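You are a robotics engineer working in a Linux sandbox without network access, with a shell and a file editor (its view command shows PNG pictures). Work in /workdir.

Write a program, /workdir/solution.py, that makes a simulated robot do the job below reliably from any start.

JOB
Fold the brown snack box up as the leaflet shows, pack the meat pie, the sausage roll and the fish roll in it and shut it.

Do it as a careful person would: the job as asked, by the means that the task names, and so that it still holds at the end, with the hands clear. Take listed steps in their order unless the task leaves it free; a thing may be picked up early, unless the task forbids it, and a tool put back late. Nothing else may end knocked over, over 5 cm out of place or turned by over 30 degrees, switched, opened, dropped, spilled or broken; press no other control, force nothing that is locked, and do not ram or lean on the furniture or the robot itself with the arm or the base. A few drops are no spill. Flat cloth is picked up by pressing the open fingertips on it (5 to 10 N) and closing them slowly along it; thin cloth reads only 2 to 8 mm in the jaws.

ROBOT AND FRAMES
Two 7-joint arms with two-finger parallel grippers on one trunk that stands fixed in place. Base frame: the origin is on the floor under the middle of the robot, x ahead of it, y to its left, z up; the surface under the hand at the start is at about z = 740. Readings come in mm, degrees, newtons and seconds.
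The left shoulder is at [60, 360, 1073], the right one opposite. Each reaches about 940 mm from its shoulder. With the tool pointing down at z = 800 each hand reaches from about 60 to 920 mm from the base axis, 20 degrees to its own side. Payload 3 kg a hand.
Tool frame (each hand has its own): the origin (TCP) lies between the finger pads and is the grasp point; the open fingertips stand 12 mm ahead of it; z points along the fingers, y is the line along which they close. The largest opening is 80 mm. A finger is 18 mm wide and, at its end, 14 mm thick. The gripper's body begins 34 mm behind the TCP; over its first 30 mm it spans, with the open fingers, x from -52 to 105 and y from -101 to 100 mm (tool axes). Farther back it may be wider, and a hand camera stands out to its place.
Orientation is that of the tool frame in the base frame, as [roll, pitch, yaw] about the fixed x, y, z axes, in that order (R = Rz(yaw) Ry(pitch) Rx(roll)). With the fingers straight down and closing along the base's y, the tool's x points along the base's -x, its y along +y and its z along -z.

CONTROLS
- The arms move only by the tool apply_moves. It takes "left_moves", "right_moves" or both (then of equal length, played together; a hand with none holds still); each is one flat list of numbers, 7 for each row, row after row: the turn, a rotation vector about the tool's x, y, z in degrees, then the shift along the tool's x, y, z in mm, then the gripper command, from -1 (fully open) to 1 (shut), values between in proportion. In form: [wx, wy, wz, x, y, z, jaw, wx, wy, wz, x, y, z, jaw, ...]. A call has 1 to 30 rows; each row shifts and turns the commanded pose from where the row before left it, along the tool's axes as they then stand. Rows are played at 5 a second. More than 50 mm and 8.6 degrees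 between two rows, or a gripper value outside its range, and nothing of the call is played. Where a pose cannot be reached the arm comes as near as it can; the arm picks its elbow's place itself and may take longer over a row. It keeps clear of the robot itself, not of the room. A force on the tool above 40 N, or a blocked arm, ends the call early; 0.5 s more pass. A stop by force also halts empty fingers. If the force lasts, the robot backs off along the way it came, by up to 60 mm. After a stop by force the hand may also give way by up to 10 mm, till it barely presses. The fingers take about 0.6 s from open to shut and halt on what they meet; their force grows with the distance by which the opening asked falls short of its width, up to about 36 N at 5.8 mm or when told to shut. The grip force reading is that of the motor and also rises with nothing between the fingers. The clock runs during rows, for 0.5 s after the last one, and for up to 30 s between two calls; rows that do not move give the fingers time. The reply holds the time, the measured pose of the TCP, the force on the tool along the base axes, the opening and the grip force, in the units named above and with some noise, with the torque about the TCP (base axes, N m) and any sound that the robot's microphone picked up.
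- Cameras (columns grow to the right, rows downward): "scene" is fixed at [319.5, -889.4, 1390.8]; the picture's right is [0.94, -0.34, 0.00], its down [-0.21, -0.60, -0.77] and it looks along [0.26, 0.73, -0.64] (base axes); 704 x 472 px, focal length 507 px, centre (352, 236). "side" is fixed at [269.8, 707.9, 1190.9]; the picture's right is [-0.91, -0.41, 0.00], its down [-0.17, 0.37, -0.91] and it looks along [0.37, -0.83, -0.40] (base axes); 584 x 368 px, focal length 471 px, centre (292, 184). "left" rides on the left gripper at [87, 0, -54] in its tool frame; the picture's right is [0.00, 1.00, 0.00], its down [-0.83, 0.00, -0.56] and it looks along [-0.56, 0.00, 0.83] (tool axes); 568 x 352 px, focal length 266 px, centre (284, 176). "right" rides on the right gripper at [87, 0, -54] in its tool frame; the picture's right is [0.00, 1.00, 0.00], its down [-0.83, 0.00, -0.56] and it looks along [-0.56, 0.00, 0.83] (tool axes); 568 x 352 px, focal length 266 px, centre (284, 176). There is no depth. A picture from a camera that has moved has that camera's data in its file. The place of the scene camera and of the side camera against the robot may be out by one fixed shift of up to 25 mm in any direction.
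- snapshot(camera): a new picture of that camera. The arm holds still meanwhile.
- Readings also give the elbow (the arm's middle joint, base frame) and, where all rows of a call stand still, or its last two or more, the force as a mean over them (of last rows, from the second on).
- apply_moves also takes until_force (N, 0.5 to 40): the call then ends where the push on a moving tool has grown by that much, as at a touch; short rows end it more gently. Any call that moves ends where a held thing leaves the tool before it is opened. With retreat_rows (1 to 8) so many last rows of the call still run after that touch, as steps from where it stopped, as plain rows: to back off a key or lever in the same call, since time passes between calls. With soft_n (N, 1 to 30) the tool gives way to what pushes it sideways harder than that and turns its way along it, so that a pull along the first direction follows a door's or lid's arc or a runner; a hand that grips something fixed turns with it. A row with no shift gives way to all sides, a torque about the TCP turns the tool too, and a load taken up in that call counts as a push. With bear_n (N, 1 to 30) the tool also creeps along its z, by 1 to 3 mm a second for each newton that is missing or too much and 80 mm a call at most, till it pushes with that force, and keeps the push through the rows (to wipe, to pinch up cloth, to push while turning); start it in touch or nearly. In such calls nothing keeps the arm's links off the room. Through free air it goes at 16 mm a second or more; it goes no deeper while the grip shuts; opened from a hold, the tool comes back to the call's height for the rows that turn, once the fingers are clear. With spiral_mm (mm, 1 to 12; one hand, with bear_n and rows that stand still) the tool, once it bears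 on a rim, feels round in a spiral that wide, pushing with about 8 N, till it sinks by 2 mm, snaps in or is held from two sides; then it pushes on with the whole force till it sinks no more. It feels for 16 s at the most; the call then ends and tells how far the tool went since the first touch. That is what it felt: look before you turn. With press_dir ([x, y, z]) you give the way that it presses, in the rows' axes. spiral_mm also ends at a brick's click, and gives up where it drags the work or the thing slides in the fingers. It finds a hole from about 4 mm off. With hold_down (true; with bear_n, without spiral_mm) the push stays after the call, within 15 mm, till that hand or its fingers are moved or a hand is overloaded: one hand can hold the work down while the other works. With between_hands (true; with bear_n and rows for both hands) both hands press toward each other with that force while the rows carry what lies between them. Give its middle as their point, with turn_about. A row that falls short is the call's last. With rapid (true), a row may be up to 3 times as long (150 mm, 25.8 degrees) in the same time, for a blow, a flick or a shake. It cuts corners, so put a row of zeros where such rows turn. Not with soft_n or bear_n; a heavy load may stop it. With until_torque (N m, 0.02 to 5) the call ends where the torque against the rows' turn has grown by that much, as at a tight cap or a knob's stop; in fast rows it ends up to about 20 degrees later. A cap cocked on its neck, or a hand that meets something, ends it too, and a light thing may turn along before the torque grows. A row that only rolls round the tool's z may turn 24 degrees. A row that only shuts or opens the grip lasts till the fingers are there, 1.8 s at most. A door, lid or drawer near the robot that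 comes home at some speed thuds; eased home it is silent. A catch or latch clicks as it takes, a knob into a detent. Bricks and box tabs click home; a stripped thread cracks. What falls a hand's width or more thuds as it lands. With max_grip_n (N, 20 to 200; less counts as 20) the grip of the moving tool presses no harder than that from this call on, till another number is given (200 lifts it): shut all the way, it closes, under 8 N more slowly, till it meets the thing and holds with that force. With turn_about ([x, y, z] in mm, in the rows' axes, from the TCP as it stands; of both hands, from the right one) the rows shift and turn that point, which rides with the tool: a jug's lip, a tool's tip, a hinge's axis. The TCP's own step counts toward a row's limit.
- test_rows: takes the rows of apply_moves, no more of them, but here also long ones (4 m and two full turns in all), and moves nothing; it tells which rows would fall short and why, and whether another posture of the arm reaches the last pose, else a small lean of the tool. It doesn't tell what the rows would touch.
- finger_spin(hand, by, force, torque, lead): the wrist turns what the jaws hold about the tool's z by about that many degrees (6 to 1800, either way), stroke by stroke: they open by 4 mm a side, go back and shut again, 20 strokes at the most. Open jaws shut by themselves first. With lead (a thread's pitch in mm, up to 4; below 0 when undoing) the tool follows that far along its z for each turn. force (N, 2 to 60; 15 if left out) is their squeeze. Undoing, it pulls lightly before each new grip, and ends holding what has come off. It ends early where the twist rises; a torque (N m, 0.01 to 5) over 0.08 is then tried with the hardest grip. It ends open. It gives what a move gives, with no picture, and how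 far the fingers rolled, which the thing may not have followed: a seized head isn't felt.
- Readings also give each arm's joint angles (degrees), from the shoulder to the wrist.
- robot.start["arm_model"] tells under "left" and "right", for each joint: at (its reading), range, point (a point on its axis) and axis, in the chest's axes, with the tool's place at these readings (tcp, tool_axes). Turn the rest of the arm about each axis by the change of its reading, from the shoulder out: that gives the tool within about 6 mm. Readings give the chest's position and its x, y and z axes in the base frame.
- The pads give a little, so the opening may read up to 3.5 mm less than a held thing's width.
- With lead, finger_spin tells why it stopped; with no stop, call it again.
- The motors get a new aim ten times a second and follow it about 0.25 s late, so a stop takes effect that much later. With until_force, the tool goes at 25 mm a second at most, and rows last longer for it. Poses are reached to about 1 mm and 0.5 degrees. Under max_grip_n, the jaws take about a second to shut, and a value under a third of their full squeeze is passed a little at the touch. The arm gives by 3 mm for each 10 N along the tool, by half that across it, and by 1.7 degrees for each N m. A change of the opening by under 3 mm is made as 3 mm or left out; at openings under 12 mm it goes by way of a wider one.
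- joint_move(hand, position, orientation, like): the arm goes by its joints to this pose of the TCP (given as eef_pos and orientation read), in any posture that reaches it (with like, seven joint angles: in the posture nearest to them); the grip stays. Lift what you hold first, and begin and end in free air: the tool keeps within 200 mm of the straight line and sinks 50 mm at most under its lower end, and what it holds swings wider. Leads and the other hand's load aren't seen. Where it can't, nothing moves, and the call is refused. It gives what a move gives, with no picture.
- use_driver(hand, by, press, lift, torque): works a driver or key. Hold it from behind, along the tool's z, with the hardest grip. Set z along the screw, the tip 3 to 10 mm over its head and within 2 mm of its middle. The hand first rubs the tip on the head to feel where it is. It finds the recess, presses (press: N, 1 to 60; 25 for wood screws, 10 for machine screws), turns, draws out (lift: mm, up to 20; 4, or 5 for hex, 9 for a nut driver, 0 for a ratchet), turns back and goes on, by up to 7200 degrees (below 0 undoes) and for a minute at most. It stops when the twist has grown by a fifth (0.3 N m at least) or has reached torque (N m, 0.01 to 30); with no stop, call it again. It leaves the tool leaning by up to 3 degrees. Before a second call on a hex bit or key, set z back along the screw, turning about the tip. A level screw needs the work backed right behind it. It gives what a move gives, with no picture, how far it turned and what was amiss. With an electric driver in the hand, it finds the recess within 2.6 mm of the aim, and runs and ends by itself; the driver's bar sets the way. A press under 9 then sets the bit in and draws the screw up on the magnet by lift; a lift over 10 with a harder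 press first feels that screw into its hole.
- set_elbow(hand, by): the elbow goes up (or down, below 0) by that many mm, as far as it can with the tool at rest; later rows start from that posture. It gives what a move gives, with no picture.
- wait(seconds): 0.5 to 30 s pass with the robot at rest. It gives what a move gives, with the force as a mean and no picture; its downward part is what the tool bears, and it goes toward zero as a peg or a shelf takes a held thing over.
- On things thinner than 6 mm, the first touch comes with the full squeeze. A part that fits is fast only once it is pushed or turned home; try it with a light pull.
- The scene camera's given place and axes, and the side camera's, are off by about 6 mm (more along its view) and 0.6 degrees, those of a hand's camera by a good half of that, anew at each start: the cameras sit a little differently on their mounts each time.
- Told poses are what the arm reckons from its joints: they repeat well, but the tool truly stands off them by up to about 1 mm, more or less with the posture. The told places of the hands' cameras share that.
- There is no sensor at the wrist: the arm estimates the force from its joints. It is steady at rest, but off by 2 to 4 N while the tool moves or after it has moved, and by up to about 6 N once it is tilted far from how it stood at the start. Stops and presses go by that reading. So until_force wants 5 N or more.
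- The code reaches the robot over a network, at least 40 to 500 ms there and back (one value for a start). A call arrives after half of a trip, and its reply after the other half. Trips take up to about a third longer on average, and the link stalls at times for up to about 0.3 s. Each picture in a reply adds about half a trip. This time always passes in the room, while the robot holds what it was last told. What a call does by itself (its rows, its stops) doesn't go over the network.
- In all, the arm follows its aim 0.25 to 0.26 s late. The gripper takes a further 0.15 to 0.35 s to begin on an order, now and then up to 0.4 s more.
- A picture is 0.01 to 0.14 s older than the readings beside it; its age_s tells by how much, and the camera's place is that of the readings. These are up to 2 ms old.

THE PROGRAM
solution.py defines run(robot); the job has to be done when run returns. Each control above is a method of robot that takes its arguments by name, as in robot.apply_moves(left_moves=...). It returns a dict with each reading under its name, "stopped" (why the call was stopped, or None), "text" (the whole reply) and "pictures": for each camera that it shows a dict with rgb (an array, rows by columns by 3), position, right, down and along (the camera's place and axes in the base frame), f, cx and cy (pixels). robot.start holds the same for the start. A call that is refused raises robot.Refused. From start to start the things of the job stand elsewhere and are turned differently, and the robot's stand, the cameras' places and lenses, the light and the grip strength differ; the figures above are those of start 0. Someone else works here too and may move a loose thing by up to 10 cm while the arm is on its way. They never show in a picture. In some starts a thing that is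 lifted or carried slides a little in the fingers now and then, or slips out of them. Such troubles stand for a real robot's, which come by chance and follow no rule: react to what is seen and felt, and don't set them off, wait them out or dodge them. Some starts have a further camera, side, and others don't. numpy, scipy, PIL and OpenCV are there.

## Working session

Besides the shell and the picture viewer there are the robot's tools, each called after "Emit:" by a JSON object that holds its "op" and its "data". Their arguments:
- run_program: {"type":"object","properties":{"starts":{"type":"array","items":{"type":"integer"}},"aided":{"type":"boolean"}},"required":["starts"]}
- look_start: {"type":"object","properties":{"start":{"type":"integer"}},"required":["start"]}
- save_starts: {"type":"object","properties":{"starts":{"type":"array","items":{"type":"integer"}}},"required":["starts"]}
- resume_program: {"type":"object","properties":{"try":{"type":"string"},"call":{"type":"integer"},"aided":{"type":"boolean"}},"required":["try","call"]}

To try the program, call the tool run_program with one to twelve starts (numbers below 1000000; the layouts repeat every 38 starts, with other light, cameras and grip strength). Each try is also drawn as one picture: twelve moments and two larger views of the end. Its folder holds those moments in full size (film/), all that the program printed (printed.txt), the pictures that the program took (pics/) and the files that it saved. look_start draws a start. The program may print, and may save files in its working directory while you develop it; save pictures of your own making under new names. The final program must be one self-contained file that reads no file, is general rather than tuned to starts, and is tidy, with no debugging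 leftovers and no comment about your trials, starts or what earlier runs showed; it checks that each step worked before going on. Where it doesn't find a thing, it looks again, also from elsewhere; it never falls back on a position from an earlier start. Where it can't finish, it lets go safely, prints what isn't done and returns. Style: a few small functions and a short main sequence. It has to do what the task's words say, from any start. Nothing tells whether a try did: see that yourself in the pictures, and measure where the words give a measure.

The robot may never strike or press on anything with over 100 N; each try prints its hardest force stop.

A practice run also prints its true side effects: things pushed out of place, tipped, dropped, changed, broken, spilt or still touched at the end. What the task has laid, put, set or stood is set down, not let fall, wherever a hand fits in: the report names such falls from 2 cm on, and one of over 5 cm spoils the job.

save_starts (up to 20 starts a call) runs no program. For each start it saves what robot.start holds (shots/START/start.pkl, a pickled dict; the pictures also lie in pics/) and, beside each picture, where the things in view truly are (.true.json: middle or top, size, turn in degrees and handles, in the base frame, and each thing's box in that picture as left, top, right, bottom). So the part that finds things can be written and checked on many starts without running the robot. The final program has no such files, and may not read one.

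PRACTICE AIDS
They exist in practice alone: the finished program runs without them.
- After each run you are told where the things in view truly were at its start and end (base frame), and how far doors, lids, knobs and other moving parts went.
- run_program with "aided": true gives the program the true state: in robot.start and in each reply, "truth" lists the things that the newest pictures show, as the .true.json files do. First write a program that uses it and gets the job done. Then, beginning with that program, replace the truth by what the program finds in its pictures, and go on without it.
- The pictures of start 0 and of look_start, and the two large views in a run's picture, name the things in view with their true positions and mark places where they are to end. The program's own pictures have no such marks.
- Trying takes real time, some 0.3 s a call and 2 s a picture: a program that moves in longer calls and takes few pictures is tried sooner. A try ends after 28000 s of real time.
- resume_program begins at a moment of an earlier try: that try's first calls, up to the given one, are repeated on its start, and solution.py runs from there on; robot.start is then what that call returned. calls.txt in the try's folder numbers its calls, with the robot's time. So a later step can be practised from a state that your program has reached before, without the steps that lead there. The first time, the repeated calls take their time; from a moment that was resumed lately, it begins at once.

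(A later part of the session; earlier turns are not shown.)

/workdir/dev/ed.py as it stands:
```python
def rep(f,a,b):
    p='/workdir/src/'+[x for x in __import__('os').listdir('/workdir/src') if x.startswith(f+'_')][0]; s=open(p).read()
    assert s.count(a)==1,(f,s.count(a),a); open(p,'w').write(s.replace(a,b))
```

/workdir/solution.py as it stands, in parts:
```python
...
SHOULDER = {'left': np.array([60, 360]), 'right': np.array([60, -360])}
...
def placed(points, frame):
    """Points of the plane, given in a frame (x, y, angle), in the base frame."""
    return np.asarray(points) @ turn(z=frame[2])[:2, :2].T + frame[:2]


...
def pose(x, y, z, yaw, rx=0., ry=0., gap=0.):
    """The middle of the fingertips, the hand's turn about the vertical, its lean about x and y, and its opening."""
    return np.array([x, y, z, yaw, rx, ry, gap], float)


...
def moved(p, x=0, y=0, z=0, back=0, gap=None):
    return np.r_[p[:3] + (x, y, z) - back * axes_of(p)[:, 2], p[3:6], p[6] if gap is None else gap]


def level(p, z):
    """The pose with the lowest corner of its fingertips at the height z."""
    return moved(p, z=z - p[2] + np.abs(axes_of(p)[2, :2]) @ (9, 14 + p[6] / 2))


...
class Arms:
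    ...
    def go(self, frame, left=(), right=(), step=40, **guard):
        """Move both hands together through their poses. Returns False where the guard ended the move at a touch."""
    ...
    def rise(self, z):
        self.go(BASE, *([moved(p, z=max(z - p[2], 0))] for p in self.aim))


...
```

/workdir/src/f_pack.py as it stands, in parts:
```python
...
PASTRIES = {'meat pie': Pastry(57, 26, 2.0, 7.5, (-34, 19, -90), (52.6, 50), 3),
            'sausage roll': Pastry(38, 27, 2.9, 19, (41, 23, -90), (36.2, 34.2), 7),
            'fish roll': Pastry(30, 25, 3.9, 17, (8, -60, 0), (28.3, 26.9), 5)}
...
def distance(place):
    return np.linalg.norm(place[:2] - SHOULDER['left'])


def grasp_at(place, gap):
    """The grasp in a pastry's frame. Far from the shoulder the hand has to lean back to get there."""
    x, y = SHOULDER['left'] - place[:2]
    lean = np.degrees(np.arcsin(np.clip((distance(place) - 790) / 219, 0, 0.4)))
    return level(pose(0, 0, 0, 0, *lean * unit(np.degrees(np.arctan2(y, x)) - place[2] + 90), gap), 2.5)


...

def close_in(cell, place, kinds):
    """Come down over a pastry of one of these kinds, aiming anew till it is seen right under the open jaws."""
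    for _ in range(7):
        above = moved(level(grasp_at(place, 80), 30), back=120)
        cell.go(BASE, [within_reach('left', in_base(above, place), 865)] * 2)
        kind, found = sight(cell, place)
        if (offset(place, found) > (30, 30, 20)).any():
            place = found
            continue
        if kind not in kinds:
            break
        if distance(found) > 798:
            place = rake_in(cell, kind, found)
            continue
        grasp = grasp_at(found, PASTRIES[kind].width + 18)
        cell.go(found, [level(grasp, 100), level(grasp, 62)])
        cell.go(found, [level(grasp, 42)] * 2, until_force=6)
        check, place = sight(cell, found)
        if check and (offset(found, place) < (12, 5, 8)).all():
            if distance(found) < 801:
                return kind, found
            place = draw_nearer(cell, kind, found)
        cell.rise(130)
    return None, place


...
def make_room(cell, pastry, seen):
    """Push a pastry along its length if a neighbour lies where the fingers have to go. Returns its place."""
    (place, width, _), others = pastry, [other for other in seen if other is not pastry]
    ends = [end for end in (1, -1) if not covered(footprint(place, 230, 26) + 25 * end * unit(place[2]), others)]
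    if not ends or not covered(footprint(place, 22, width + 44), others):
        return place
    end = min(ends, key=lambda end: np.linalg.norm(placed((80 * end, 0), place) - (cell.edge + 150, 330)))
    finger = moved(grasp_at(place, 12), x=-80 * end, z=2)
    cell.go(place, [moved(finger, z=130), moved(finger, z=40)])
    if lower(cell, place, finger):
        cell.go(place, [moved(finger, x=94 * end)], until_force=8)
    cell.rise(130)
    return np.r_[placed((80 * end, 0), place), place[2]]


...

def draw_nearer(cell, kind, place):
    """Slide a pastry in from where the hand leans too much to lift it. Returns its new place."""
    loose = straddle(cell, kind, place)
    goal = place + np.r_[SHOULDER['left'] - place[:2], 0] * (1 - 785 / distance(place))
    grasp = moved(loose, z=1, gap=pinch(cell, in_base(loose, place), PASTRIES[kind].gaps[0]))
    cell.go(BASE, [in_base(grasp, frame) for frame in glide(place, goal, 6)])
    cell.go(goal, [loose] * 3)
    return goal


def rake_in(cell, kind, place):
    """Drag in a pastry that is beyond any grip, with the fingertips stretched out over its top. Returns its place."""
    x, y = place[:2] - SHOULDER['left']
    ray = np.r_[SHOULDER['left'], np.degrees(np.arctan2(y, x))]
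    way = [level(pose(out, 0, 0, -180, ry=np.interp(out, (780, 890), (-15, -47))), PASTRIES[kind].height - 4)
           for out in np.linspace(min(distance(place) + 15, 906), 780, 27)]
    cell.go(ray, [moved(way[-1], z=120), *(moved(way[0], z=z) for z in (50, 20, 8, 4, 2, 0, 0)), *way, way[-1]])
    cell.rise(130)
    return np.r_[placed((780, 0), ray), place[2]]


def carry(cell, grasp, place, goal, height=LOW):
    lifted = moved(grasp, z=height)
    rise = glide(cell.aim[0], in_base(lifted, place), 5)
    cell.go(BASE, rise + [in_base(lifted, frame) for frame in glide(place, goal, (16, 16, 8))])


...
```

```bash
cd /workdir; cat > /tmp/e2.py <<'EOF'
exec(open('/workdir/dev/ed.py').read())
s=open('/workdir/src/f_pack.py').read()
a=s.index('def draw_nearer'); b=s.index('def carry(')
s=s[:a]+s[b:]
s=s.replace('def close_in(', '''def rake_in(cell, kind, place):
    """Drag in a pastry that is too far off to be lifted, with the fingertips on its top. Returns its new place."""
    x, y = place[:2] - SHOULDER['left']
    ray = np.r_[SHOULDER['left'], np.degrees(np.arctan2(y, x))]
    way = [level(pose(out, 0, 0, -180, ry=np.interp(out, (780, 890), (-15, -47))), PASTRIES[kind].height - 4)
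           for out in np.linspace(min(distance(place) + 15, 906), 782, 27)]
    cell.go(ray, [moved(way[-1], z=120), *(moved(way[0], z=z) for z in (50, 20, 8, 4, 2, 0, 0)), *way, way[-1]])
    cell.rise(130)
    return np.r_[placed((782, 0), ray), place[2]]


def close_in(''')
open('/workdir/src/f_pack.py','w').write(s)
rep('f', """            if distance(found) < 801:
                return kind, found
            place = draw_nearer(cell, kind, found)
""", """            return kind, found
""")
rep('f', """    finger = moved(grasp_at(place, 12), x=-80 * end, z=2)
""", """    finger = moved(grasp_at(np.r_[placed((-80 * end, 0), place), place[2]], 12), x=-80 * end, z=2)
""")
EOF
python /tmp/e2.py; python mk.py final; awk 'length>120' solution.py | wc -l; sed -n '/^def rake_in/,/^def pastry_end/p' solution.py
```

```text
1224 lines
0
def rake_in(cell, kind, place):
    """Drag in a pastry that is too far off to be lifted, with the fingertips on its top. Returns its new place."""
    x, y = place[:2] - SHOULDER['left']
    ray = np.r_[SHOULDER['left'], np.degrees(np.arctan2(y, x))]
    way = [level(pose(out, 0, 0, -180, ry=np.interp(out, (780, 890), (-15, -47))), PASTRIES[kind].height - 4)
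           for out in np.linspace(min(distance(place) + 15, 906), 782, 27)]
    cell.go(ray, [moved(way[-1], z=120), *(moved(way[0], z=z) for z in (50, 20, 8, 4, 2, 0, 0)), *way, way[-1]])
    cell.rise(130)
    return np.r_[placed((782, 0), ray), place[2]]


def close_in(cell, place, kinds):
    """Come down over a pastry of one of these kinds, aiming anew till it is seen right under the open jaws."""
    for _ in range(7):
        above = moved(level(grasp_at(place, 80), 30), back=120)
        cell.go(BASE, [within_reach('left', in_base(above, place), 865)] * 2)
        kind, found = sight(cell, place)
        if (offset(place, found) > (30, 30, 20)).any():
            place = found
            continue
        if kind not in kinds:
            break
        if distance(found) > 798:
            place = rake_in(cell, kind, found)
            continue
        grasp = grasp_at(found, PASTRIES[kind].width + 18)
        cell.go(found, [level(grasp, 100), level(grasp, 62)])
        cell.go(found, [level(grasp, 42)] * 2, until_force=6)
        check, place = sight(cell, found)
        if check and (offset(found, place) < (12, 5, 8)).all():
            return kind, found
        cell.rise(130)
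    return None, place


def covered(points, pastries):
    return any((np.abs(placed(points - place[:2], (0, 0, -place[2]))) < (58, width / 2)).all(1).any()
               for place, width, _ in pastries)


def make_room(cell, pastry, seen):
    """Push a pastry along its length if a neighbour lies where the fingers have to go. Returns its place."""
    (place, width, _), others = pastry, [other for other in seen if other is not pastry]
    ends = [end for end in (1, -1) if not covered(footprint(place, 230, 26) + 25 * end * unit(place[2]), others)]
    if not ends or not covered(footprint(place, 22, width + 44), others):
        return place
    end = min(ends, key=lambda end: np.linalg.norm(placed((80 * end, 0), place) - (cell.edge + 150, 330)))
    finger = moved(grasp_at(np.r_[placed((-80 * end, 0), place), place[2]], 12), x=-80 * end, z=2)
    cell.go(place, [moved(finger, z=130), moved(finger, z=40)])
    if lower(cell, place, finger):
        cell.go(place, [moved(finger, x=94 * end)], until_force=8)
    cell.rise(130)
    return np.r_[placed((80 * end, 0), place), place[2]]


def lower(cell, frame, p, short=8):
    """Go down to a pose, or to a touch that little short of it. Returns False where something is in the way."""
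    for _ in range(3):
        if cell.go(frame, [p, p], until_force=6):
            return True
        cell.go(BASE, [moved(cell.aim[0], z=1.5)])
        if cell.aim[0, 2] < p[2] + short:
            return True
    return False


def straddle(cell, kind, place):
    """Lower the open jaws round the pastry under them. Returns their pose in its frame."""
    grasp = grasp_at(place, PASTRIES[kind].width + 18)
    if not lower(cell, place, grasp):
        raise Failed(f'something is in the way beside the {kind}')
    return np.r_[0, 0, cell.aim[0, 2], grasp[3:]]


def pastry_end(cell):
```

Emit:
{"op": "run_program", "data": {"starts": [108,109,110,111,112,113,114,115,120,130,142,145], "aided": false}}

```text
start 108: the program ran to its end; ended at 911 s after 398 calls; force stops 0; side effects: none; picture: runs/134_start108/film.png
truly, at the start (base frame, mm): brown snack box middle [623.0, -53.0, 741.0], turned 161.0 degrees; meat pie middle [577.0, 299.0, 753.0], turned -44.0 degrees; brown snack box inside top [623.0, -54.0, 743.0], turned 161.0 degrees; sausage roll middle [705.0, 234.0, 753.0], turned -135.0 degrees; fish roll middle [837.0, 307.0, 752.0], turned -166.0 degrees; brown snack box back wall middle [584.0, -169.0, 741.0], turned to -0.0 degrees (shut 90.0, open 0.0); brown snack box left back ear middle [695.0, -207.0, 741.0], turned to 0.0 degrees (shut 90.0, open 0.0); brown snack box lid middle [545.0, -281.0, 741.0], turned to 0.0 degrees (shut 90.0, open 0.0); brown snack box left lid wing middle [646.0, -319.0, 741.0], turned to 0.0 degrees (shut 90.0, open 0.0); brown snack box left side middle [735.0, -91.0, 741.0], turned to 0.0 degrees (shut 90.0, open 0.0); brown snack box right back ear middle [472.0, -130.0, 741.0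], turned to 0.0 degrees (shut 90.0, open 0.0); brown snack box right lid wing middle [442.0, -249.0, 741.0], turned to 0.0 degrees (shut 90.0, open 0.0); brown snack box right side middle [512.0, -14.0, 741.0], turned to 0.0 degrees (shut 90.0, open 0.0); brown snack box lid flap middle [509.0, -388.0, 741.0], turned to 0.0 degrees (shut 90.0, open 0.0); brown snack box front wall middle [663.0, 64.0, 741.0], turned to -0.0 degrees (shut 90.0, open 0.0); brown snack box left front ear middle [775.0, 25.0, 741.0], turned to -0.0 degrees (shut 90.0, open 0.0)
truly, at the end (base frame, mm): brown snack box middle [582.0, -22.0, 741.0], turned 180.0 degrees; meat pie middle [546.0, -2.0, 756.0], turned -90.0 degrees; brown snack box inside top [582.0, -24.0, 743.0], turned 180.0 degrees; sausage roll middle [627.0, -2.0, 756.0], turned 89.0 degrees; fish roll middle [594.0, -82.0, 755.0], turned 180.0 degrees; brown snack box wall top middle [583.0, 71.0, 795.0], turned to 85.6 degrees (shut 90.0, open 0.0); brown snack box right front ear middle [520.0, 72.0, 768.0], turned to 89.6 degrees (shut 90.0, open 0.0); brown snack box front wall middle [583.0, 75.0, 768.0], turned to 89.5 degrees (shut 90.0, open 0.0); brown snack box inner wall middle [583.0, 68.0, 769.0], turned to 94.6 degrees (shut 90.0, open 0.0); brown snack box lid flap middle [583.0, 64.0, 769.0], turned to 85.5 degrees (shut 90.0, open 0.0); brown snack box right lid wing middle [497.0, -26.0, 772.0], turned to 93.1 degrees (shut 90.0, open 0.0); brown snack box right side middle [491.0, -22.0, 768.0], turned to 89.8 degrees (shut 90.0, open 0.0); brown snack box lid middle [582.0, -29.0, 793.0], turned to 93.2 degrees (shut 90.0, open 0.0); brown snack box left front ear middle [645.0, 71.0, 768.0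], turned to 89.6 degrees (shut 90.0, open 0.0); brown snack box back wall middle [582.0, -120.0, 768.0], turned to 88.0 degrees (shut 90.0, open 0.0); brown snack box left back ear middle [645.0, -114.0, 768.0], turned to 92.1 degrees (shut 90.0, open 0.0)
truly, parts that move: brown snack box back wall turns from 90 (shut) to 0 (open) degrees: -0 at the start, -5.5 to 90.6 on the way, 88 at the end; brown snack box left back ear turns from 90 (shut) to 0 (open) degrees: 0 at the start, -57 to 167.3 on the way, 92.1 at the end; brown snack box lid turns from 90 (shut) to 0 (open) degrees: 0 at the start, -1.9 to 93.2 on the way, 93.2 at the end; brown snack box left lid wing turns from 90 (shut) to 0 (open) degrees: 0 at the start, 0 to 156.8 on the way, 90.2 at the end; brown snack box left side turns from 90 (shut) to 0 (open) degrees: 0 at the start, 0 to 155.1 on the way, 89.7 at the end; brown snack box right back ear turns from 90 (shut) to 0 (open) degrees: 0 at the start, -69.4 to 168.9 on the way, 92.3 at the end; brown snack box right lid wing turns from 90 (shut) to 0 (open) degrees: 0 at the start, 0 to 163.4 on the way, 93.1 at the end; brown snack box right side turns from 90 (shut) to 0 (open) degrees: 0 at the start, 0 to 158.2 on the way, 89.8 at the end
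The box is folded, packed and shut.

start 109: the program ran to its end; ended at 880 s after 389 calls; force stops 0; side effects: none; picture: runs/134_start109/film.png
truly, at the start (base frame, mm): brown snack box middle [588.0, -87.0, 741.0], turned 169.0 degrees; meat pie middle [520.0, 228.0, 753.0], turned 74.0 degrees; brown snack box inside top [588.0, -89.0, 743.0], turned 169.0 degrees; sausage roll middle [639.0, 336.0, 753.0], turned -141.0 degrees; fish roll middle [665.0, 182.0, 752.0], turned -7.0 degrees; brown snack box left back ear middle [680.0, -230.0, 741.0], turned to 0.0 degrees (shut 90.0, open 0.0); brown snack box left side middle [704.0, -110.0, 741.0], turned to 0.0 degrees (shut 90.0, open 0.0); brown snack box back wall middle [564.0, -208.0, 741.0], turned to -0.0 degrees (shut 90.0, open 0.0); brown snack box left lid wing middle [647.0, -348.0, 741.0], turned to 0.0 degrees (shut 90.0, open 0.0); brown snack box left front ear middle [728.0, 10.0, 741.0], turned to -0.0 degrees (shut 90.0, open 0.0); brown snack box lid middle [541.0, -324.0, 741.0], turned to 0.0 degrees (shut 90.0, open 0.0); brown snack box front wall middle [612.0, 34.0, 741.0], turned to -0.0 degrees (shut 90.0, open 0.0); brown snack box right back ear middle [449.0, -184.0, 741.0], turned to 0.0 degrees (shut 90.0, open 0.0); brown snack box right side middle [472.0, -64.0, 741.0], turned to 0.0 degrees (shut 90.0, open 0.0); brown snack box wall top middle [618.0, 63.0, 741.0], turned to -0.0 degrees (shut 90.0, open 0.0); brown snack box inner wall middle [624.0, 92.0, 741.0], turned to -0.0 degrees (shut 90.0, open 0.0)
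truly, at the end (base frame, mm): brown snack box middle [534.0, -22.0, 741.0], turned -179.0 degrees; meat pie middle [500.0, -5.0, 756.0], turned 91.0 degrees; brown snack box inside top [534.0, -24.0, 743.0], turned -179.0 degrees; sausage roll middle [575.0, -2.0, 756.0], turned 90.0 degrees; fish roll middle [543.0, -83.0, 755.0], turned 0.0 degrees; brown snack box wall top middle [533.0, 72.0, 795.0], turned to 88.7 degrees (shut 90.0, open 0.0); brown snack box right front ear middle [471.0, 71.0, 768.0], turned to 89.6 degrees (shut 90.0, open 0.0); brown snack box front wall middle [533.0, 75.0, 768.0], turned to 89.5 degrees (shut 90.0, open 0.0); brown snack box lid flap middle [533.0, 64.0, 770.0], turned to 86.2 degrees (shut 90.0, open 0.0); brown snack box inner wall middle [533.0, 68.0, 769.0], turned to 91.3 degrees (shut 90.0, open 0.0); brown snack box right lid wing middle [448.0, -26.0, 772.0], turned to 90.7 degrees (shut 90.0, open 0.0); brown snack box right side middle [443.0, -23.0, 768.0], turned to 89.9 degrees (shut 90.0, open 0.0); brown snack box lid middle [534.0, -29.0, 793.0], turned to 92.8 degrees (shut 90.0, open 0.0); brown snack box left front ear middle [596.0, 72.0, 768.0], turned to 89.6 degrees (shut 90.0, open 0.0); brown snack box back wall middle [535.0, -120.0, 768.0], turned to 87.9 degrees (shut 90.0, open 0.0); brown snack box left back ear middle [598.0, -113.0, 768.0], turned to 91.9 degrees (shut 90.0, open 0.0)
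truly, parts that move: brown snack box left back ear turns from 90 (shut) to 0 (open) degrees: 0 at the start, -53.8 to 167.1 on the way, 91.9 at the end; brown snack box left side turns from 90 (shut) to 0 (open) degrees: 0 at the start, 0 to 154.8 on the way, 89.5 at the end; brown snack box back wall turns from 90 (shut) to 0 (open) degrees: -0 at the start, -9.5 to 90.6 on the way, 87.9 at the end; brown snack box left lid wing turns from 90 (shut) to 0 (open) degrees: 0 at the start, 0 to 160 on the way, 91.3 at the end; brown snack box left front ear turns from 90 (shut) to 0 (open) degrees: -0 at the start, -58.3 to 143.6 on the way, 89.6 at the end; brown snack box lid turns from 90 (shut) to 0 (open) degrees: 0 at the start, -1.9 to 92.8 on the way, 92.8 at the end; brown snack box front wall turns from 90 (shut) to 0 (open) degrees: -0 at the start, -3 to 90.8 on the way, 89.5 at the end; brown snack box right back ear turns from 90 (shut) to 0 (open) degrees: 0 at the start, -69.3 to 167.8 on the way, 92.1 at the end
The box is folded, packed and shut.

start 110: the program ran to its end; ended at 897 s after 370 calls; force stops 0; side effects: none; picture: runs/134_start110/film.png
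truly, at the start (base frame, mm): brown snack box middle [677.0, -124.0, 741.0], turned -164.0 degrees; meat pie middle [613.0, 270.0, 753.0], turned 48.0 degrees; brown snack box inside top [677.0, -125.0, 743.0], turned -164.0 degrees; sausage roll middle [723.0, 306.0, 753.0], turned 81.0 degrees; fish roll middle [796.0, 133.0, 752.0], turned 22.0 degrees; brown snack box right side middle [563.0, -156.0, 741.0], turned to 0.0 degrees (shut 90.0, open 0.0); brown snack box right back ear middle [597.0, -274.0, 741.0], turned to 0.0 degrees (shut 90.0, open 0.0); brown snack box inner wall middle [626.0, 52.0, 741.0], turned to -0.0 degrees (shut 90.0, open 0.0); brown snack box right front ear middle [530.0, -38.0, 741.0], turned to -0.0 degrees (shut 90.0, open 0.0); brown snack box wall top middle [635.0, 24.0, 741.0], turned to -0.0 degrees (shut 90.0, open 0.0); brown snack box back wall middle [711.0, -242.0, 741.0], turned to -0.0 degrees (shut 90.0, open 0.0); brown snack box right lid wing middle [640.0, -389.0, 741.0], turned to 0.0 degrees (shut 90.0, open 0.0); brown snack box front wall middle [643.0, -5.0, 741.0], turned to -0.0 degrees (shut 90.0, open 0.0); brown snack box left front ear middle [756.0, 27.0, 741.0], turned to -0.0 degrees (shut 90.0, open 0.0); brown snack box lid middle [743.0, -356.0, 741.0], turned to 0.0 degrees (shut 90.0, open 0.0); brown snack box left side middle [790.0, -91.0, 741.0], turned to 0.0 degrees (shut 90.0, open 0.0)
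truly, at the end (base frame, mm): brown snack box middle [633.0, -21.0, 741.0], turned -180.0 degrees; meat pie middle [599.0, 0.0, 756.0], turned 90.0 degrees; brown snack box inside top [633.0, -22.0, 743.0], turned -180.0 degrees; sausage roll middle [676.0, 3.0, 756.0], turned 90.0 degrees; fish roll middle [643.0, -80.0, 755.0], turned 0.0 degrees; brown snack box wall top middle [633.0, 73.0, 795.0], turned to 85.3 degrees (shut 90.0, open 0.0); brown snack box right front ear middle [571.0, 72.0, 768.0], turned to 89.6 degrees (shut 90.0, open 0.0); brown snack box front wall middle [633.0, 76.0, 768.0], turned to 89.5 degrees (shut 90.0, open 0.0); brown snack box inner wall middle [633.0, 69.0, 769.0], turned to 94.5 degrees (shut 90.0, open 0.0); brown snack box lid flap middle [633.0, 65.0, 766.0], turned to 85.4 degrees (shut 90.0, open 0.0); brown snack box right side middle [542.0, -21.0, 768.0], turned to 90.1 degrees (shut 90.0, open 0.0); brown snack box right lid wing middle [548.0, -25.0, 770.0], turned to 93.4 degrees (shut 90.0, open 0.0); brown snack box lid middle [633.0, -27.0, 791.0], turned to 93.8 degrees (shut 90.0, open 0.0); brown snack box left front ear middle [695.0, 73.0, 768.0], turned to 89.6 degrees (shut 90.0, open 0.0); brown snack box back wall middle [634.0, -118.0, 768.0], turned to 88.2 degrees (shut 90.0, open 0.0); brown snack box left back ear middle [696.0, -111.0, 768.0], turned to 94.3 degrees (shut 90.0, open 0.0)
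truly, parts that move: brown snack box right side turns from 90 (shut) to 0 (open) degrees: 0 at the start, 0 to 157.1 on the way, 90.1 at the end; brown snack box right back ear turns from 90 (shut) to 0 (open) degrees: 0 at the start, -65.5 to 168.9 on the way, 94.3 at the end; brown snack box inner wall turns from 90 (shut) to 0 (open) degrees: -0 at the start, -10.5 to 110.7 on the way, 94.5 at the end; brown snack box right front ear turns from 90 (shut) to 0 (open) degrees: -0 at the start, -65.6 to 142.8 on the way, 89.6 at the end; brown snack box wall top turns from 90 (shut) to 0 (open) degrees: -0 at the start, -0 to 141.5 on the way, 85.3 at the end; brown snack box back wall turns from 90 (shut) to 0 (open) degrees: -0 at the start, -7.7 to 90.7 on the way, 88.2 at the end; brown snack box right lid wing turns from 90 (shut) to 0 (open) degrees: 0 at the start, 0 to 163.5 on the way, 93.4 at the end; brown snack box front wall turns from 90 (shut) to 0 (open) degrees: -0 at the start, -1.4 to 90.7 on the way, 89.5 at the end
The box is folded, packed and shut.

start 111: the program ran to its end; ended at 1036 s after 503 calls; force stops 0; side effects: none; picture: runs/134_start111/film.png
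truly, at the start (base frame, mm): brown snack box middle [633.0, -260.0, 741.0], turned 147.0 degrees; meat pie middle [568.0, 111.0, 753.0], turned -79.0 degrees; brown snack box inside top [632.0, -261.0, 743.0], turned 147.0 degrees; sausage roll middle [712.0, 94.0, 753.0], turned 25.0 degrees; fish roll middle [839.0, 12.0, 752.0], turned 146.0 degrees; brown snack box back wall middle [565.0, -363.0, 741.0], turned to -0.0 degrees (shut 90.0, open 0.0); brown snack box right back ear middle [467.0, -297.0, 741.0], turned to 0.0 degrees (shut 90.0, open 0.0); brown snack box right side middle [534.0, -195.0, 741.0], turned to 0.0 degrees (shut 90.0, open 0.0); brown snack box lid middle [500.0, -461.0, 741.0], turned to 0.0 degrees (shut 90.0, open 0.0); brown snack box left back ear middle [664.0, -427.0, 741.0], turned to 0.0 degrees (shut 90.0, open 0.0); brown snack box right lid wing middle [408.0, -405.0, 741.0], turned to 0.0 degrees (shut 90.0, open 0.0); brown snack box left side middle [731.0, -325.0, 741.0], turned to -0.0 degrees (shut 90.0, open 0.0); brown snack box left lid wing middle [588.0, -524.0, 741.0], turned to 0.0 degrees (shut 90.0, open 0.0); brown snack box front wall middle [701.0, -157.0, 741.0], turned to -0.0 degrees (shut 90.0, open 0.0); brown snack box right front ear middle [602.0, -93.0, 741.0], turned to -0.0 degrees (shut 90.0, open 0.0); brown snack box wall top middle [717.0, -132.0, 741.0], turned to -0.0 degrees (shut 90.0, open 0.0)
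truly, at the end (base frame, mm): brown snack box middle [580.0, -23.0, 741.0], turned -180.0 degrees; meat pie middle [546.0, -2.0, 756.0], turned -90.0 degrees; brown snack box inside top [580.0, -25.0, 743.0], turned -180.0 degrees; sausage roll middle [623.0, 1.0, 756.0], turned -90.0 degrees; fish roll middle [590.0, -83.0, 755.0], turned -180.0 degrees; brown snack box wall top middle [579.0, 71.0, 795.0], turned to 83.9 degrees (shut 90.0, open 0.0); brown snack box right front ear middle [517.0, 70.0, 768.0], turned to 89.6 degrees (shut 90.0, open 0.0); brown snack box front wall middle [579.0, 74.0, 768.0], turned to 89.5 degrees (shut 90.0, open 0.0); brown snack box inner wall middle [579.0, 67.0, 769.0], turned to 96.3 degrees (shut 90.0, open 0.0); brown snack box lid flap middle [579.0, 63.0, 769.0], turned to 86.0 degrees (shut 90.0, open 0.0); brown snack box right lid wing middle [494.0, -27.0, 772.0], turned to 92.0 degrees (shut 90.0, open 0.0); brown snack box right side middle [489.0, -24.0, 768.0], turned to 89.9 degrees (shut 90.0, open 0.0); brown snack box lid middle [580.0, -29.0, 793.0], turned to 92.8 degrees (shut 90.0, open 0.0); brown snack box left front ear middle [642.0, 71.0, 768.0], turned to 89.6 degrees (shut 90.0, open 0.0); brown snack box back wall middle [581.0, -120.0, 768.0], turned to 88.2 degrees (shut 90.0, open 0.0); brown snack box left back ear middle [643.0, -114.0, 768.0], turned to 93.9 degrees (shut 90.0, open 0.0)
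truly, parts that move: brown snack box back wall turns from 90 (shut) to 0 (open) degrees: -0 at the start, -3.7 to 90.7 on the way, 88.2 at the end; brown snack box right back ear turns from 90 (shut) to 0 (open) degrees: 0 at the start, -62.9 to 168.5 on the way, 94.2 at the end; brown snack box right side turns from 90 (shut) to 0 (open) degrees: 0 at the start, 0 to 156.2 on the way, 89.9 at the end; brown snack box lid turns from 90 (shut) to 0 (open) degrees: 0 at the start, -1.9 to 92.8 on the way, 92.8 at the end; brown snack box left back ear turns from 90 (shut) to 0 (open) degrees: 0 at the start, -55.6 to 168.5 on the way, 93.9 at the end; brown snack box right lid wing turns from 90 (shut) to 0 (open) degrees: 0 at the start, 0 to 161.4 on the way, 92 at the end; brown snack box left side turns from 90 (shut) to 0 (open) degrees: -0 at the start, -0 to 155 on the way, 89.4 at the end; brown snack box left lid wing turns from 90 (shut) to 0 (open) degrees: 0 at the start, 0 to 161.3 on the way, 91.9 at the end
Could not roll the inner wall over: the tabs do not click in.
The box is folded, packed and shut.

start 112: the program ran to its end; ended at 897 s after 387 calls; force stops 0; side effects: none; picture: runs/134_start112/film.png
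truly, at the start (base frame, mm): brown snack box middle [660.0, -168.0, 741.0], turned 163.0 degrees; meat pie middle [511.0, 125.0, 753.0], turned 138.0 degrees; brown snack box inside top [660.0, -170.0, 743.0], turned 163.0 degrees; sausage roll middle [654.0, 133.0, 753.0], turned 121.0 degrees; fish roll middle [752.0, 389.0, 752.0], turned 4.0 degrees; brown snack box back wall middle [625.0, -286.0, 741.0], turned to -0.0 degrees (shut 90.0, open 0.0); brown snack box right back ear middle [512.0, -252.0, 741.0], turned to 0.0 degrees (shut 90.0, open 0.0); brown snack box right side middle [547.0, -134.0, 741.0], turned to 0.0 degrees (shut 90.0, open 0.0); brown snack box left back ear middle [738.0, -319.0, 741.0], turned to 0.0 degrees (shut 90.0, open 0.0); brown snack box lid middle [591.0, -399.0, 741.0], turned to 0.0 degrees (shut 90.0, open 0.0); brown snack box left side middle [773.0, -202.0, 741.0], turned to 0.0 degrees (shut 90.0, open 0.0); brown snack box right lid wing middle [486.0, -372.0, 741.0], turned to 0.0 degrees (shut 90.0, open 0.0); brown snack box front wall middle [695.0, -50.0, 741.0], turned to -0.0 degrees (shut 90.0, open 0.0); brown snack box right front ear middle [582.0, -17.0, 741.0], turned to -0.0 degrees (shut 90.0, open 0.0); brown snack box left lid wing middle [693.0, -433.0, 741.0], turned to 0.0 degrees (shut 90.0, open 0.0); brown snack box wall top middle [704.0, -21.0, 741.0], turned to -0.0 degrees (shut 90.0, open 0.0)
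truly, at the end (base frame, mm): brown snack box middle [535.0, -22.0, 741.0], turned -180.0 degrees; meat pie middle [500.0, -4.0, 756.0], turned 90.0 degrees; brown snack box inside top [535.0, -24.0, 743.0], turned -180.0 degrees; sausage roll middle [575.0, 0.0, 756.0], turned 90.0 degrees; fish roll middle [542.0, -83.0, 755.0], turned 0.0 degrees; brown snack box wall top middle [534.0, 71.0, 795.0], turned to 86.3 degrees (shut 90.0, open 0.0); brown snack box right front ear middle [471.0, 70.0, 768.0], turned to 89.6 degrees (shut 90.0, open 0.0); brown snack box front wall middle [534.0, 74.0, 768.0], turned to 89.5 degrees (shut 90.0, open 0.0); brown snack box inner wall middle [534.0, 68.0, 769.0], turned to 94.2 degrees (shut 90.0, open 0.0); brown snack box lid flap middle [534.0, 64.0, 766.0], turned to 84.7 degrees (shut 90.0, open 0.0); brown snack box right side middle [443.0, -23.0, 768.0], turned to 89.7 degrees (shut 90.0, open 0.0); brown snack box right lid wing middle [449.0, -27.0, 770.0], turned to 93.4 degrees (shut 90.0, open 0.0); brown snack box lid middle [535.0, -29.0, 791.0], turned to 93.8 degrees (shut 90.0, open 0.0); brown snack box left front ear middle [596.0, 71.0, 768.0], turned to 89.6 degrees (shut 90.0, open 0.0); brown snack box back wall middle [535.0, -120.0, 768.0], turned to 88.3 degrees (shut 90.0, open 0.0); brown snack box left back ear middle [598.0, -114.0, 768.0], turned to 92.9 degrees (shut 90.0, open 0.0)
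truly, parts that move: brown snack box back wall turns from 90 (shut) to 0 (open) degrees: -0 at the start, -3.9 to 90.6 on the way, 88.3 at the end; brown snack box right back ear turns from 90 (shut) to 0 (open) degrees: 0 at the start, -69.4 to 169.3 on the way, 94.6 at the end; brown snack box right side turns from 90 (shut) to 0 (open) degrees: 0 at the start, 0 to 158.2 on the way, 89.7 at the end; brown snack box left back ear turns from 90 (shut) to 0 (open) degrees: 0 at the start, -54.6 to 167.1 on the way, 92.9 at the end; brown snack box lid turns from 90 (shut) to 0 (open) degrees: 0 at the start, -1.9 to 93.8 on the way, 93.8 at the end; brown snack box left side turns from 90 (shut) to 0 (open) degrees: 0 at the start, 0 to 155.2 on the way, 89.7 at the end; brown snack box right lid wing turns from 90 (shut) to 0 (open) degrees: 0 at the start, 0 to 164.1 on the way, 93.4 at the end; brown snack box front wall turns from 90 (shut) to 0 (open) degrees: -0 at the start, -0.1 to 90.5 on the way, 89.5 at the end
The box is folded, packed and shut.

start 113: the program ran to its end; ended at 1002 s after 411 calls; force stops 0; side effects: none; picture: runs/134_start113/film.png
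truly, at the start (base frame, mm): brown snack box middle [641.0, -150.0, 741.0], turned -179.0 degrees; meat pie middle [549.0, 197.0, 753.0], turned 19.0 degrees; brown snack box inside top [641.0, -152.0, 743.0], turned -179.0 degrees; sausage roll middle [677.0, 166.0, 753.0], turned -56.0 degrees; fish roll middle [824.0, 169.0, 752.0], turned 86.0 degrees; brown snack box back wall middle [643.0, -274.0, 741.0], turned to -0.0 degrees (shut 90.0, open 0.0); brown snack box left back ear middle [761.0, -272.0, 741.0], turned to 0.0 degrees (shut 90.0, open 0.0); brown snack box left side middle [760.0, -149.0, 741.0], turned to 0.0 degrees (shut 90.0, open 0.0); brown snack box right back ear middle [525.0, -274.0, 741.0], turned to 0.0 degrees (shut 90.0, open 0.0); brown snack box right side middle [523.0, -152.0, 741.0], turned to 0.0 degrees (shut 90.0, open 0.0); brown snack box lid middle [644.0, -392.0, 741.0], turned to 0.0 degrees (shut 90.0, open 0.0); brown snack box front wall middle [640.0, -27.0, 741.0], turned to -0.0 degrees (shut 90.0, open 0.0); brown snack box inner wall middle [639.0, 32.0, 741.0], turned to -0.0 degrees (shut 90.0, open 0.0); brown snack box left lid wing middle [752.0, -394.0, 741.0], turned to 0.0 degrees (shut 90.0, open 0.0); brown snack box right lid wing middle [536.0, -396.0, 741.0], turned to 0.0 degrees (shut 90.0, open 0.0); brown snack box left front ear middle [758.0, -27.0, 741.0], turned to -0.0 degrees (shut 90.0, open 0.0)
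truly, at the end (base frame, mm): brown snack box middle [533.0, -22.0, 741.0], turned -180.0 degrees; meat pie middle [499.0, -5.0, 756.0], turned -90.0 degrees; brown snack box inside top [533.0, -24.0, 743.0], turned -180.0 degrees; sausage roll middle [574.0, 0.0, 756.0], turned -91.0 degrees; fish roll middle [543.0, -83.0, 755.0], turned 180.0 degrees; brown snack box wall top middle [533.0, 71.0, 795.0], turned to 87.9 degrees (shut 90.0, open 0.0); brown snack box right front ear middle [471.0, 71.0, 768.0], turned to 89.6 degrees (shut 90.0, open 0.0); brown snack box front wall middle [533.0, 75.0, 768.0], turned to 89.5 degrees (shut 90.0, open 0.0); brown snack box lid flap middle [533.0, 63.0, 771.0], turned to 86.9 degrees (shut 90.0, open 0.0); brown snack box inner wall middle [533.0, 68.0, 769.0], turned to 91.8 degrees (shut 90.0, open 0.0); brown snack box right lid wing middle [447.0, -26.0, 773.0], turned to 94.2 degrees (shut 90.0, open 0.0); brown snack box right side middle [441.0, -22.0, 768.0], turned to 90.2 degrees (shut 90.0, open 0.0); brown snack box lid middle [533.0, -29.0, 794.0], turned to 92.4 degrees (shut 90.0, open 0.0); brown snack box left front ear middle [595.0, 71.0, 768.0], turned to 89.6 degrees (shut 90.0, open 0.0); brown snack box back wall middle [533.0, -120.0, 768.0], turned to 88.0 degrees (shut 90.0, open 0.0); brown snack box left back ear middle [595.0, -114.0, 768.0], turned to 92.7 degrees (shut 90.0, open 0.0)
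truly, parts that move: brown snack box back wall turns from 90 (shut) to 0 (open) degrees: -0 at the start, -6.5 to 90.7 on the way, 88 at the end; brown snack box left back ear turns from 90 (shut) to 0 (open) degrees: 0 at the start, -53.6 to 169.7 on the way, 92.7 at the end; brown snack box left side turns from 90 (shut) to 0 (open) degrees: 0 at the start, 0 to 154.8 on the way, 89.7 at the end; brown snack box right back ear turns from 90 (shut) to 0 (open) degrees: 0 at the start, -72 to 166.8 on the way, 93 at the end; brown snack box right side turns from 90 (shut) to 0 (open) degrees: 0 at the start, 0 to 159 on the way, 90.2 at the end; brown snack box lid turns from 90 (shut) to 0 (open) degrees: 0 at the start, -1.9 to 92.4 on the way, 92.4 at the end; brown snack box front wall turns from 90 (shut) to 0 (open) degrees: -0 at the start, -0.1 to 90.5 on the way, 89.5 at the end; brown snack box inner wall turns from 90 (shut) to 0 (open) degrees: -0 at the start, -8.6 to 109.5 on the way, 91.8 at the end
The box is folded, packed and shut.

start 114: the program ran to its end; ended at 924 s after 371 calls; force stops 0; side effects: none; picture: runs/134_start114/film.png
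truly, at the start (base frame, mm): brown snack box middle [600.0, -181.0, 741.0], turned 175.0 degrees; meat pie middle [554.0, 150.0, 753.0], turned 83.0 degrees; brown snack box inside top [600.0, -183.0, 743.0], turned 175.0 degrees; sausage roll middle [784.0, 65.0, 753.0], turned 99.0 degrees; fish roll middle [585.0, 277.0, 752.0], turned -7.0 degrees; brown snack box right back ear middle [473.0, -294.0, 741.0], turned to 0.0 degrees (shut 90.0, open 0.0); brown snack box back wall middle [591.0, -304.0, 741.0], turned to -0.0 degrees (shut 90.0, open 0.0); brown snack box right side middle [483.0, -172.0, 741.0], turned to 0.0 degrees (shut 90.0, open 0.0); brown snack box right lid wing middle [473.0, -416.0, 741.0], turned to 0.0 degrees (shut 90.0, open 0.0); brown snack box lid middle [581.0, -422.0, 741.0], turned to 0.0 degrees (shut 90.0, open 0.0); brown snack box left back ear middle [708.0, -313.0, 741.0], turned to 0.0 degrees (shut 90.0, open 0.0); brown snack box left side middle [718.0, -191.0, 741.0], turned to 0.0 degrees (shut 90.0, open 0.0); brown snack box left lid wing middle [688.0, -434.0, 741.0], turned to 0.0 degrees (shut 90.0, open 0.0); brown snack box right front ear middle [493.0, -50.0, 741.0], turned to -0.0 degrees (shut 90.0, open 0.0); brown snack box front wall middle [610.0, -58.0, 741.0], turned to -0.0 degrees (shut 90.0, open 0.0); brown snack box lid flap middle [572.0, -535.0, 741.0], turned to 0.0 degrees (shut 90.0, open 0.0)
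truly, at the end (base frame, mm): brown snack box middle [496.0, -20.0, 741.0], turned -180.0 degrees; meat pie middle [463.0, 0.0, 756.0], turned 90.0 degrees; brown snack box inside top [496.0, -22.0, 743.0], turned -180.0 degrees; sausage roll middle [539.0, 4.0, 756.0], turned 90.0 degrees; fish roll middle [505.0, -80.0, 755.0], turned 0.0 degrees; brown snack box wall top middle [496.0, 73.0, 795.0], turned to 90.0 degrees (shut 90.0, open 0.0); brown snack box right front ear middle [433.0, 73.0, 768.0], turned to 89.6 degrees (shut 90.0, open 0.0); brown snack box front wall middle [496.0, 77.0, 768.0], turned to 89.5 degrees (shut 90.0, open 0.0); brown snack box inner wall middle [496.0, 70.0, 768.0], turned to 90.1 degrees (shut 90.0, open 0.0); brown snack box lid flap middle [496.0, 65.0, 766.0], turned to 84.8 degrees (shut 90.0, open 0.0); brown snack box right side middle [405.0, -21.0, 768.0], turned to 90.0 degrees (shut 90.0, open 0.0); brown snack box right lid wing middle [410.0, -25.0, 770.0], turned to 92.6 degrees (shut 90.0, open 0.0); brown snack box lid middle [496.0, -27.0, 791.0], turned to 94.0 degrees (shut 90.0, open 0.0); brown snack box left front ear middle [558.0, 74.0, 768.0], turned to 89.6 degrees (shut 90.0, open 0.0); brown snack box back wall middle [497.0, -118.0, 768.0], turned to 88.1 degrees (shut 90.0, open 0.0); brown snack box left back ear middle [559.0, -112.0, 768.0], turned to 91.9 degrees (shut 90.0, open 0.0)
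truly, parts that move: brown snack box right back ear turns from 90 (shut) to 0 (open) degrees: 0 at the start, -74.3 to 170.4 on the way, 92.9 at the end; brown snack box back wall turns from 90 (shut) to 0 (open) degrees: -0 at the start, -6.5 to 90.6 on the way, 88.1 at the end; brown snack box right side turns from 90 (shut) to 0 (open) degrees: 0 at the start, 0 to 159.7 on the way, 90 at the end; brown snack box right lid wing turns from 90 (shut) to 0 (open) degrees: 0 at the start, 0 to 161.8 on the way, 92.6 at the end; brown snack box lid turns from 90 (shut) to 0 (open) degrees: 0 at the start, -1.8 to 94 on the way, 94 at the end; brown snack box left back ear turns from 90 (shut) to 0 (open) degrees: 0 at the start, -54 to 165.1 on the way, 91.9 at the end; brown snack box left side turns from 90 (shut) to 0 (open) degrees: 0 at the start, 0 to 155 on the way, 89.5 at the end; brown snack box left lid wing turns from 90 (shut) to 0 (open) degrees: 0 at the start, 0 to 159.9 on the way, 91.8 at the end
The box is folded, packed and shut.

start 115: the program ran to its end; ended at 999 s after 439 calls; force stops 0; side effects: none; picture: runs/134_start115/film.png
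truly, at the start (base frame, mm): brown snack box middle [583.0, -241.0, 741.0], turned 162.0 degrees; meat pie middle [474.0, 44.0, 753.0], turned 145.0 degrees; brown snack box inside top [582.0, -243.0, 743.0], turned 162.0 degrees; sausage roll middle [513.0, 185.0, 753.0], turned 91.0 degrees; fish roll middle [736.0, 164.0, 752.0], turned 23.0 degrees; brown snack box right side middle [470.0, -204.0, 741.0], turned to 0.0 degrees (shut 90.0, open 0.0); brown snack box right back ear middle [432.0, -321.0, 741.0], turned to 0.0 degrees (shut 90.0, open 0.0); brown snack box right front ear middle [509.0, -88.0, 741.0], turned to -0.0 degrees (shut 90.0, open 0.0); brown snack box back wall middle [544.0, -358.0, 741.0], turned to -0.0 degrees (shut 90.0, open 0.0); brown snack box front wall middle [621.0, -124.0, 741.0], turned to -0.0 degrees (shut 90.0, open 0.0); brown snack box wall top middle [630.0, -96.0, 741.0], turned to -0.0 degrees (shut 90.0, open 0.0); brown snack box inner wall middle [640.0, -68.0, 741.0], turned to -0.0 degrees (shut 90.0, open 0.0); brown snack box left side middle [695.0, -278.0, 741.0], turned to 0.0 degrees (shut 90.0, open 0.0); brown snack box right lid wing middle [404.0, -440.0, 741.0], turned to 0.0 degrees (shut 90.0, open 0.0); brown snack box left back ear middle [656.0, -395.0, 741.0], turned to 0.0 degrees (shut 90.0, open 0.0); brown snack box left front ear middle [733.0, -162.0, 741.0], turned to -0.0 degrees (shut 90.0, open 0.0)
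truly, at the end (base frame, mm): brown snack box middle [531.0, -22.0, 741.0], turned -179.0 degrees; meat pie middle [496.0, -4.0, 756.0], turned 91.0 degrees; brown snack box inside top [531.0, -24.0, 743.0], turned -179.0 degrees; sausage roll middle [573.0, 2.0, 756.0], turned 91.0 degrees; fish roll middle [541.0, -83.0, 755.0], turned 1.0 degrees; brown snack box wall top middle [529.0, 71.0, 795.0], turned to 89.4 degrees (shut 90.0, open 0.0); brown snack box right front ear middle [467.0, 70.0, 768.0], turned to 89.6 degrees (shut 90.0, open 0.0); brown snack box front wall middle [529.0, 74.0, 768.0], turned to 89.5 degrees (shut 90.0, open 0.0); brown snack box inner wall middle [529.0, 68.0, 768.0], turned to 91.0 degrees (shut 90.0, open 0.0); brown snack box lid flap middle [529.0, 63.0, 767.0], turned to 84.6 degrees (shut 90.0, open 0.0); brown snack box right side middle [440.0, -24.0, 768.0], turned to 90.0 degrees (shut 90.0, open 0.0); brown snack box right lid wing middle [445.0, -28.0, 771.0], turned to 92.0 degrees (shut 90.0, open 0.0); brown snack box lid middle [531.0, -29.0, 792.0], turned to 93.8 degrees (shut 90.0, open 0.0); brown snack box left front ear middle [592.0, 72.0, 768.0], turned to 89.6 degrees (shut 90.0, open 0.0); brown snack box back wall middle [533.0, -120.0, 768.0], turned to 87.9 degrees (shut 90.0, open 0.0); brown snack box left back ear middle [595.0, -114.0, 768.0], turned to 91.4 degrees (shut 90.0, open 0.0)
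truly, parts that move: brown snack box right side turns from 90 (shut) to 0 (open) degrees: 0 at the start, 0 to 155.4 on the way, 90 at the end; brown snack box right back ear turns from 90 (shut) to 0 (open) degrees: 0 at the start, -60.4 to 168.1 on the way, 91.5 at the end; brown snack box right front ear turns from 90 (shut) to 0 (open) degrees: -0 at the start, -60.4 to 143.9 on the way, 89.6 at the end; brown snack box back wall turns from 90 (shut) to 0 (open) degrees: -0 at the start, -6.6 to 90.6 on the way, 87.9 at the end; brown snack box front wall turns from 90 (shut) to 0 (open) degrees: -0 at the start, -0.5 to 90.7 on the way, 89.5 at the end; brown snack box wall top turns from 90 (shut) to 0 (open) degrees: -0 at the start, -0.1 to 142.4 on the way, 89.4 at the end; brown snack box inner wall turns from 90 (shut) to 0 (open) degrees: -0 at the start, -9 to 108.3 on the way, 91 at the end; brown snack box left side turns from 90 (shut) to 0 (open) degrees: 0 at the start, 0 to 154.9 on the way, 89.8 at the end
The box is folded, packed and shut.

start 120: the program ran to its end; ended at 992 s after 464 calls; force stops 0; side effects: none; picture: runs/134_start120/film.png
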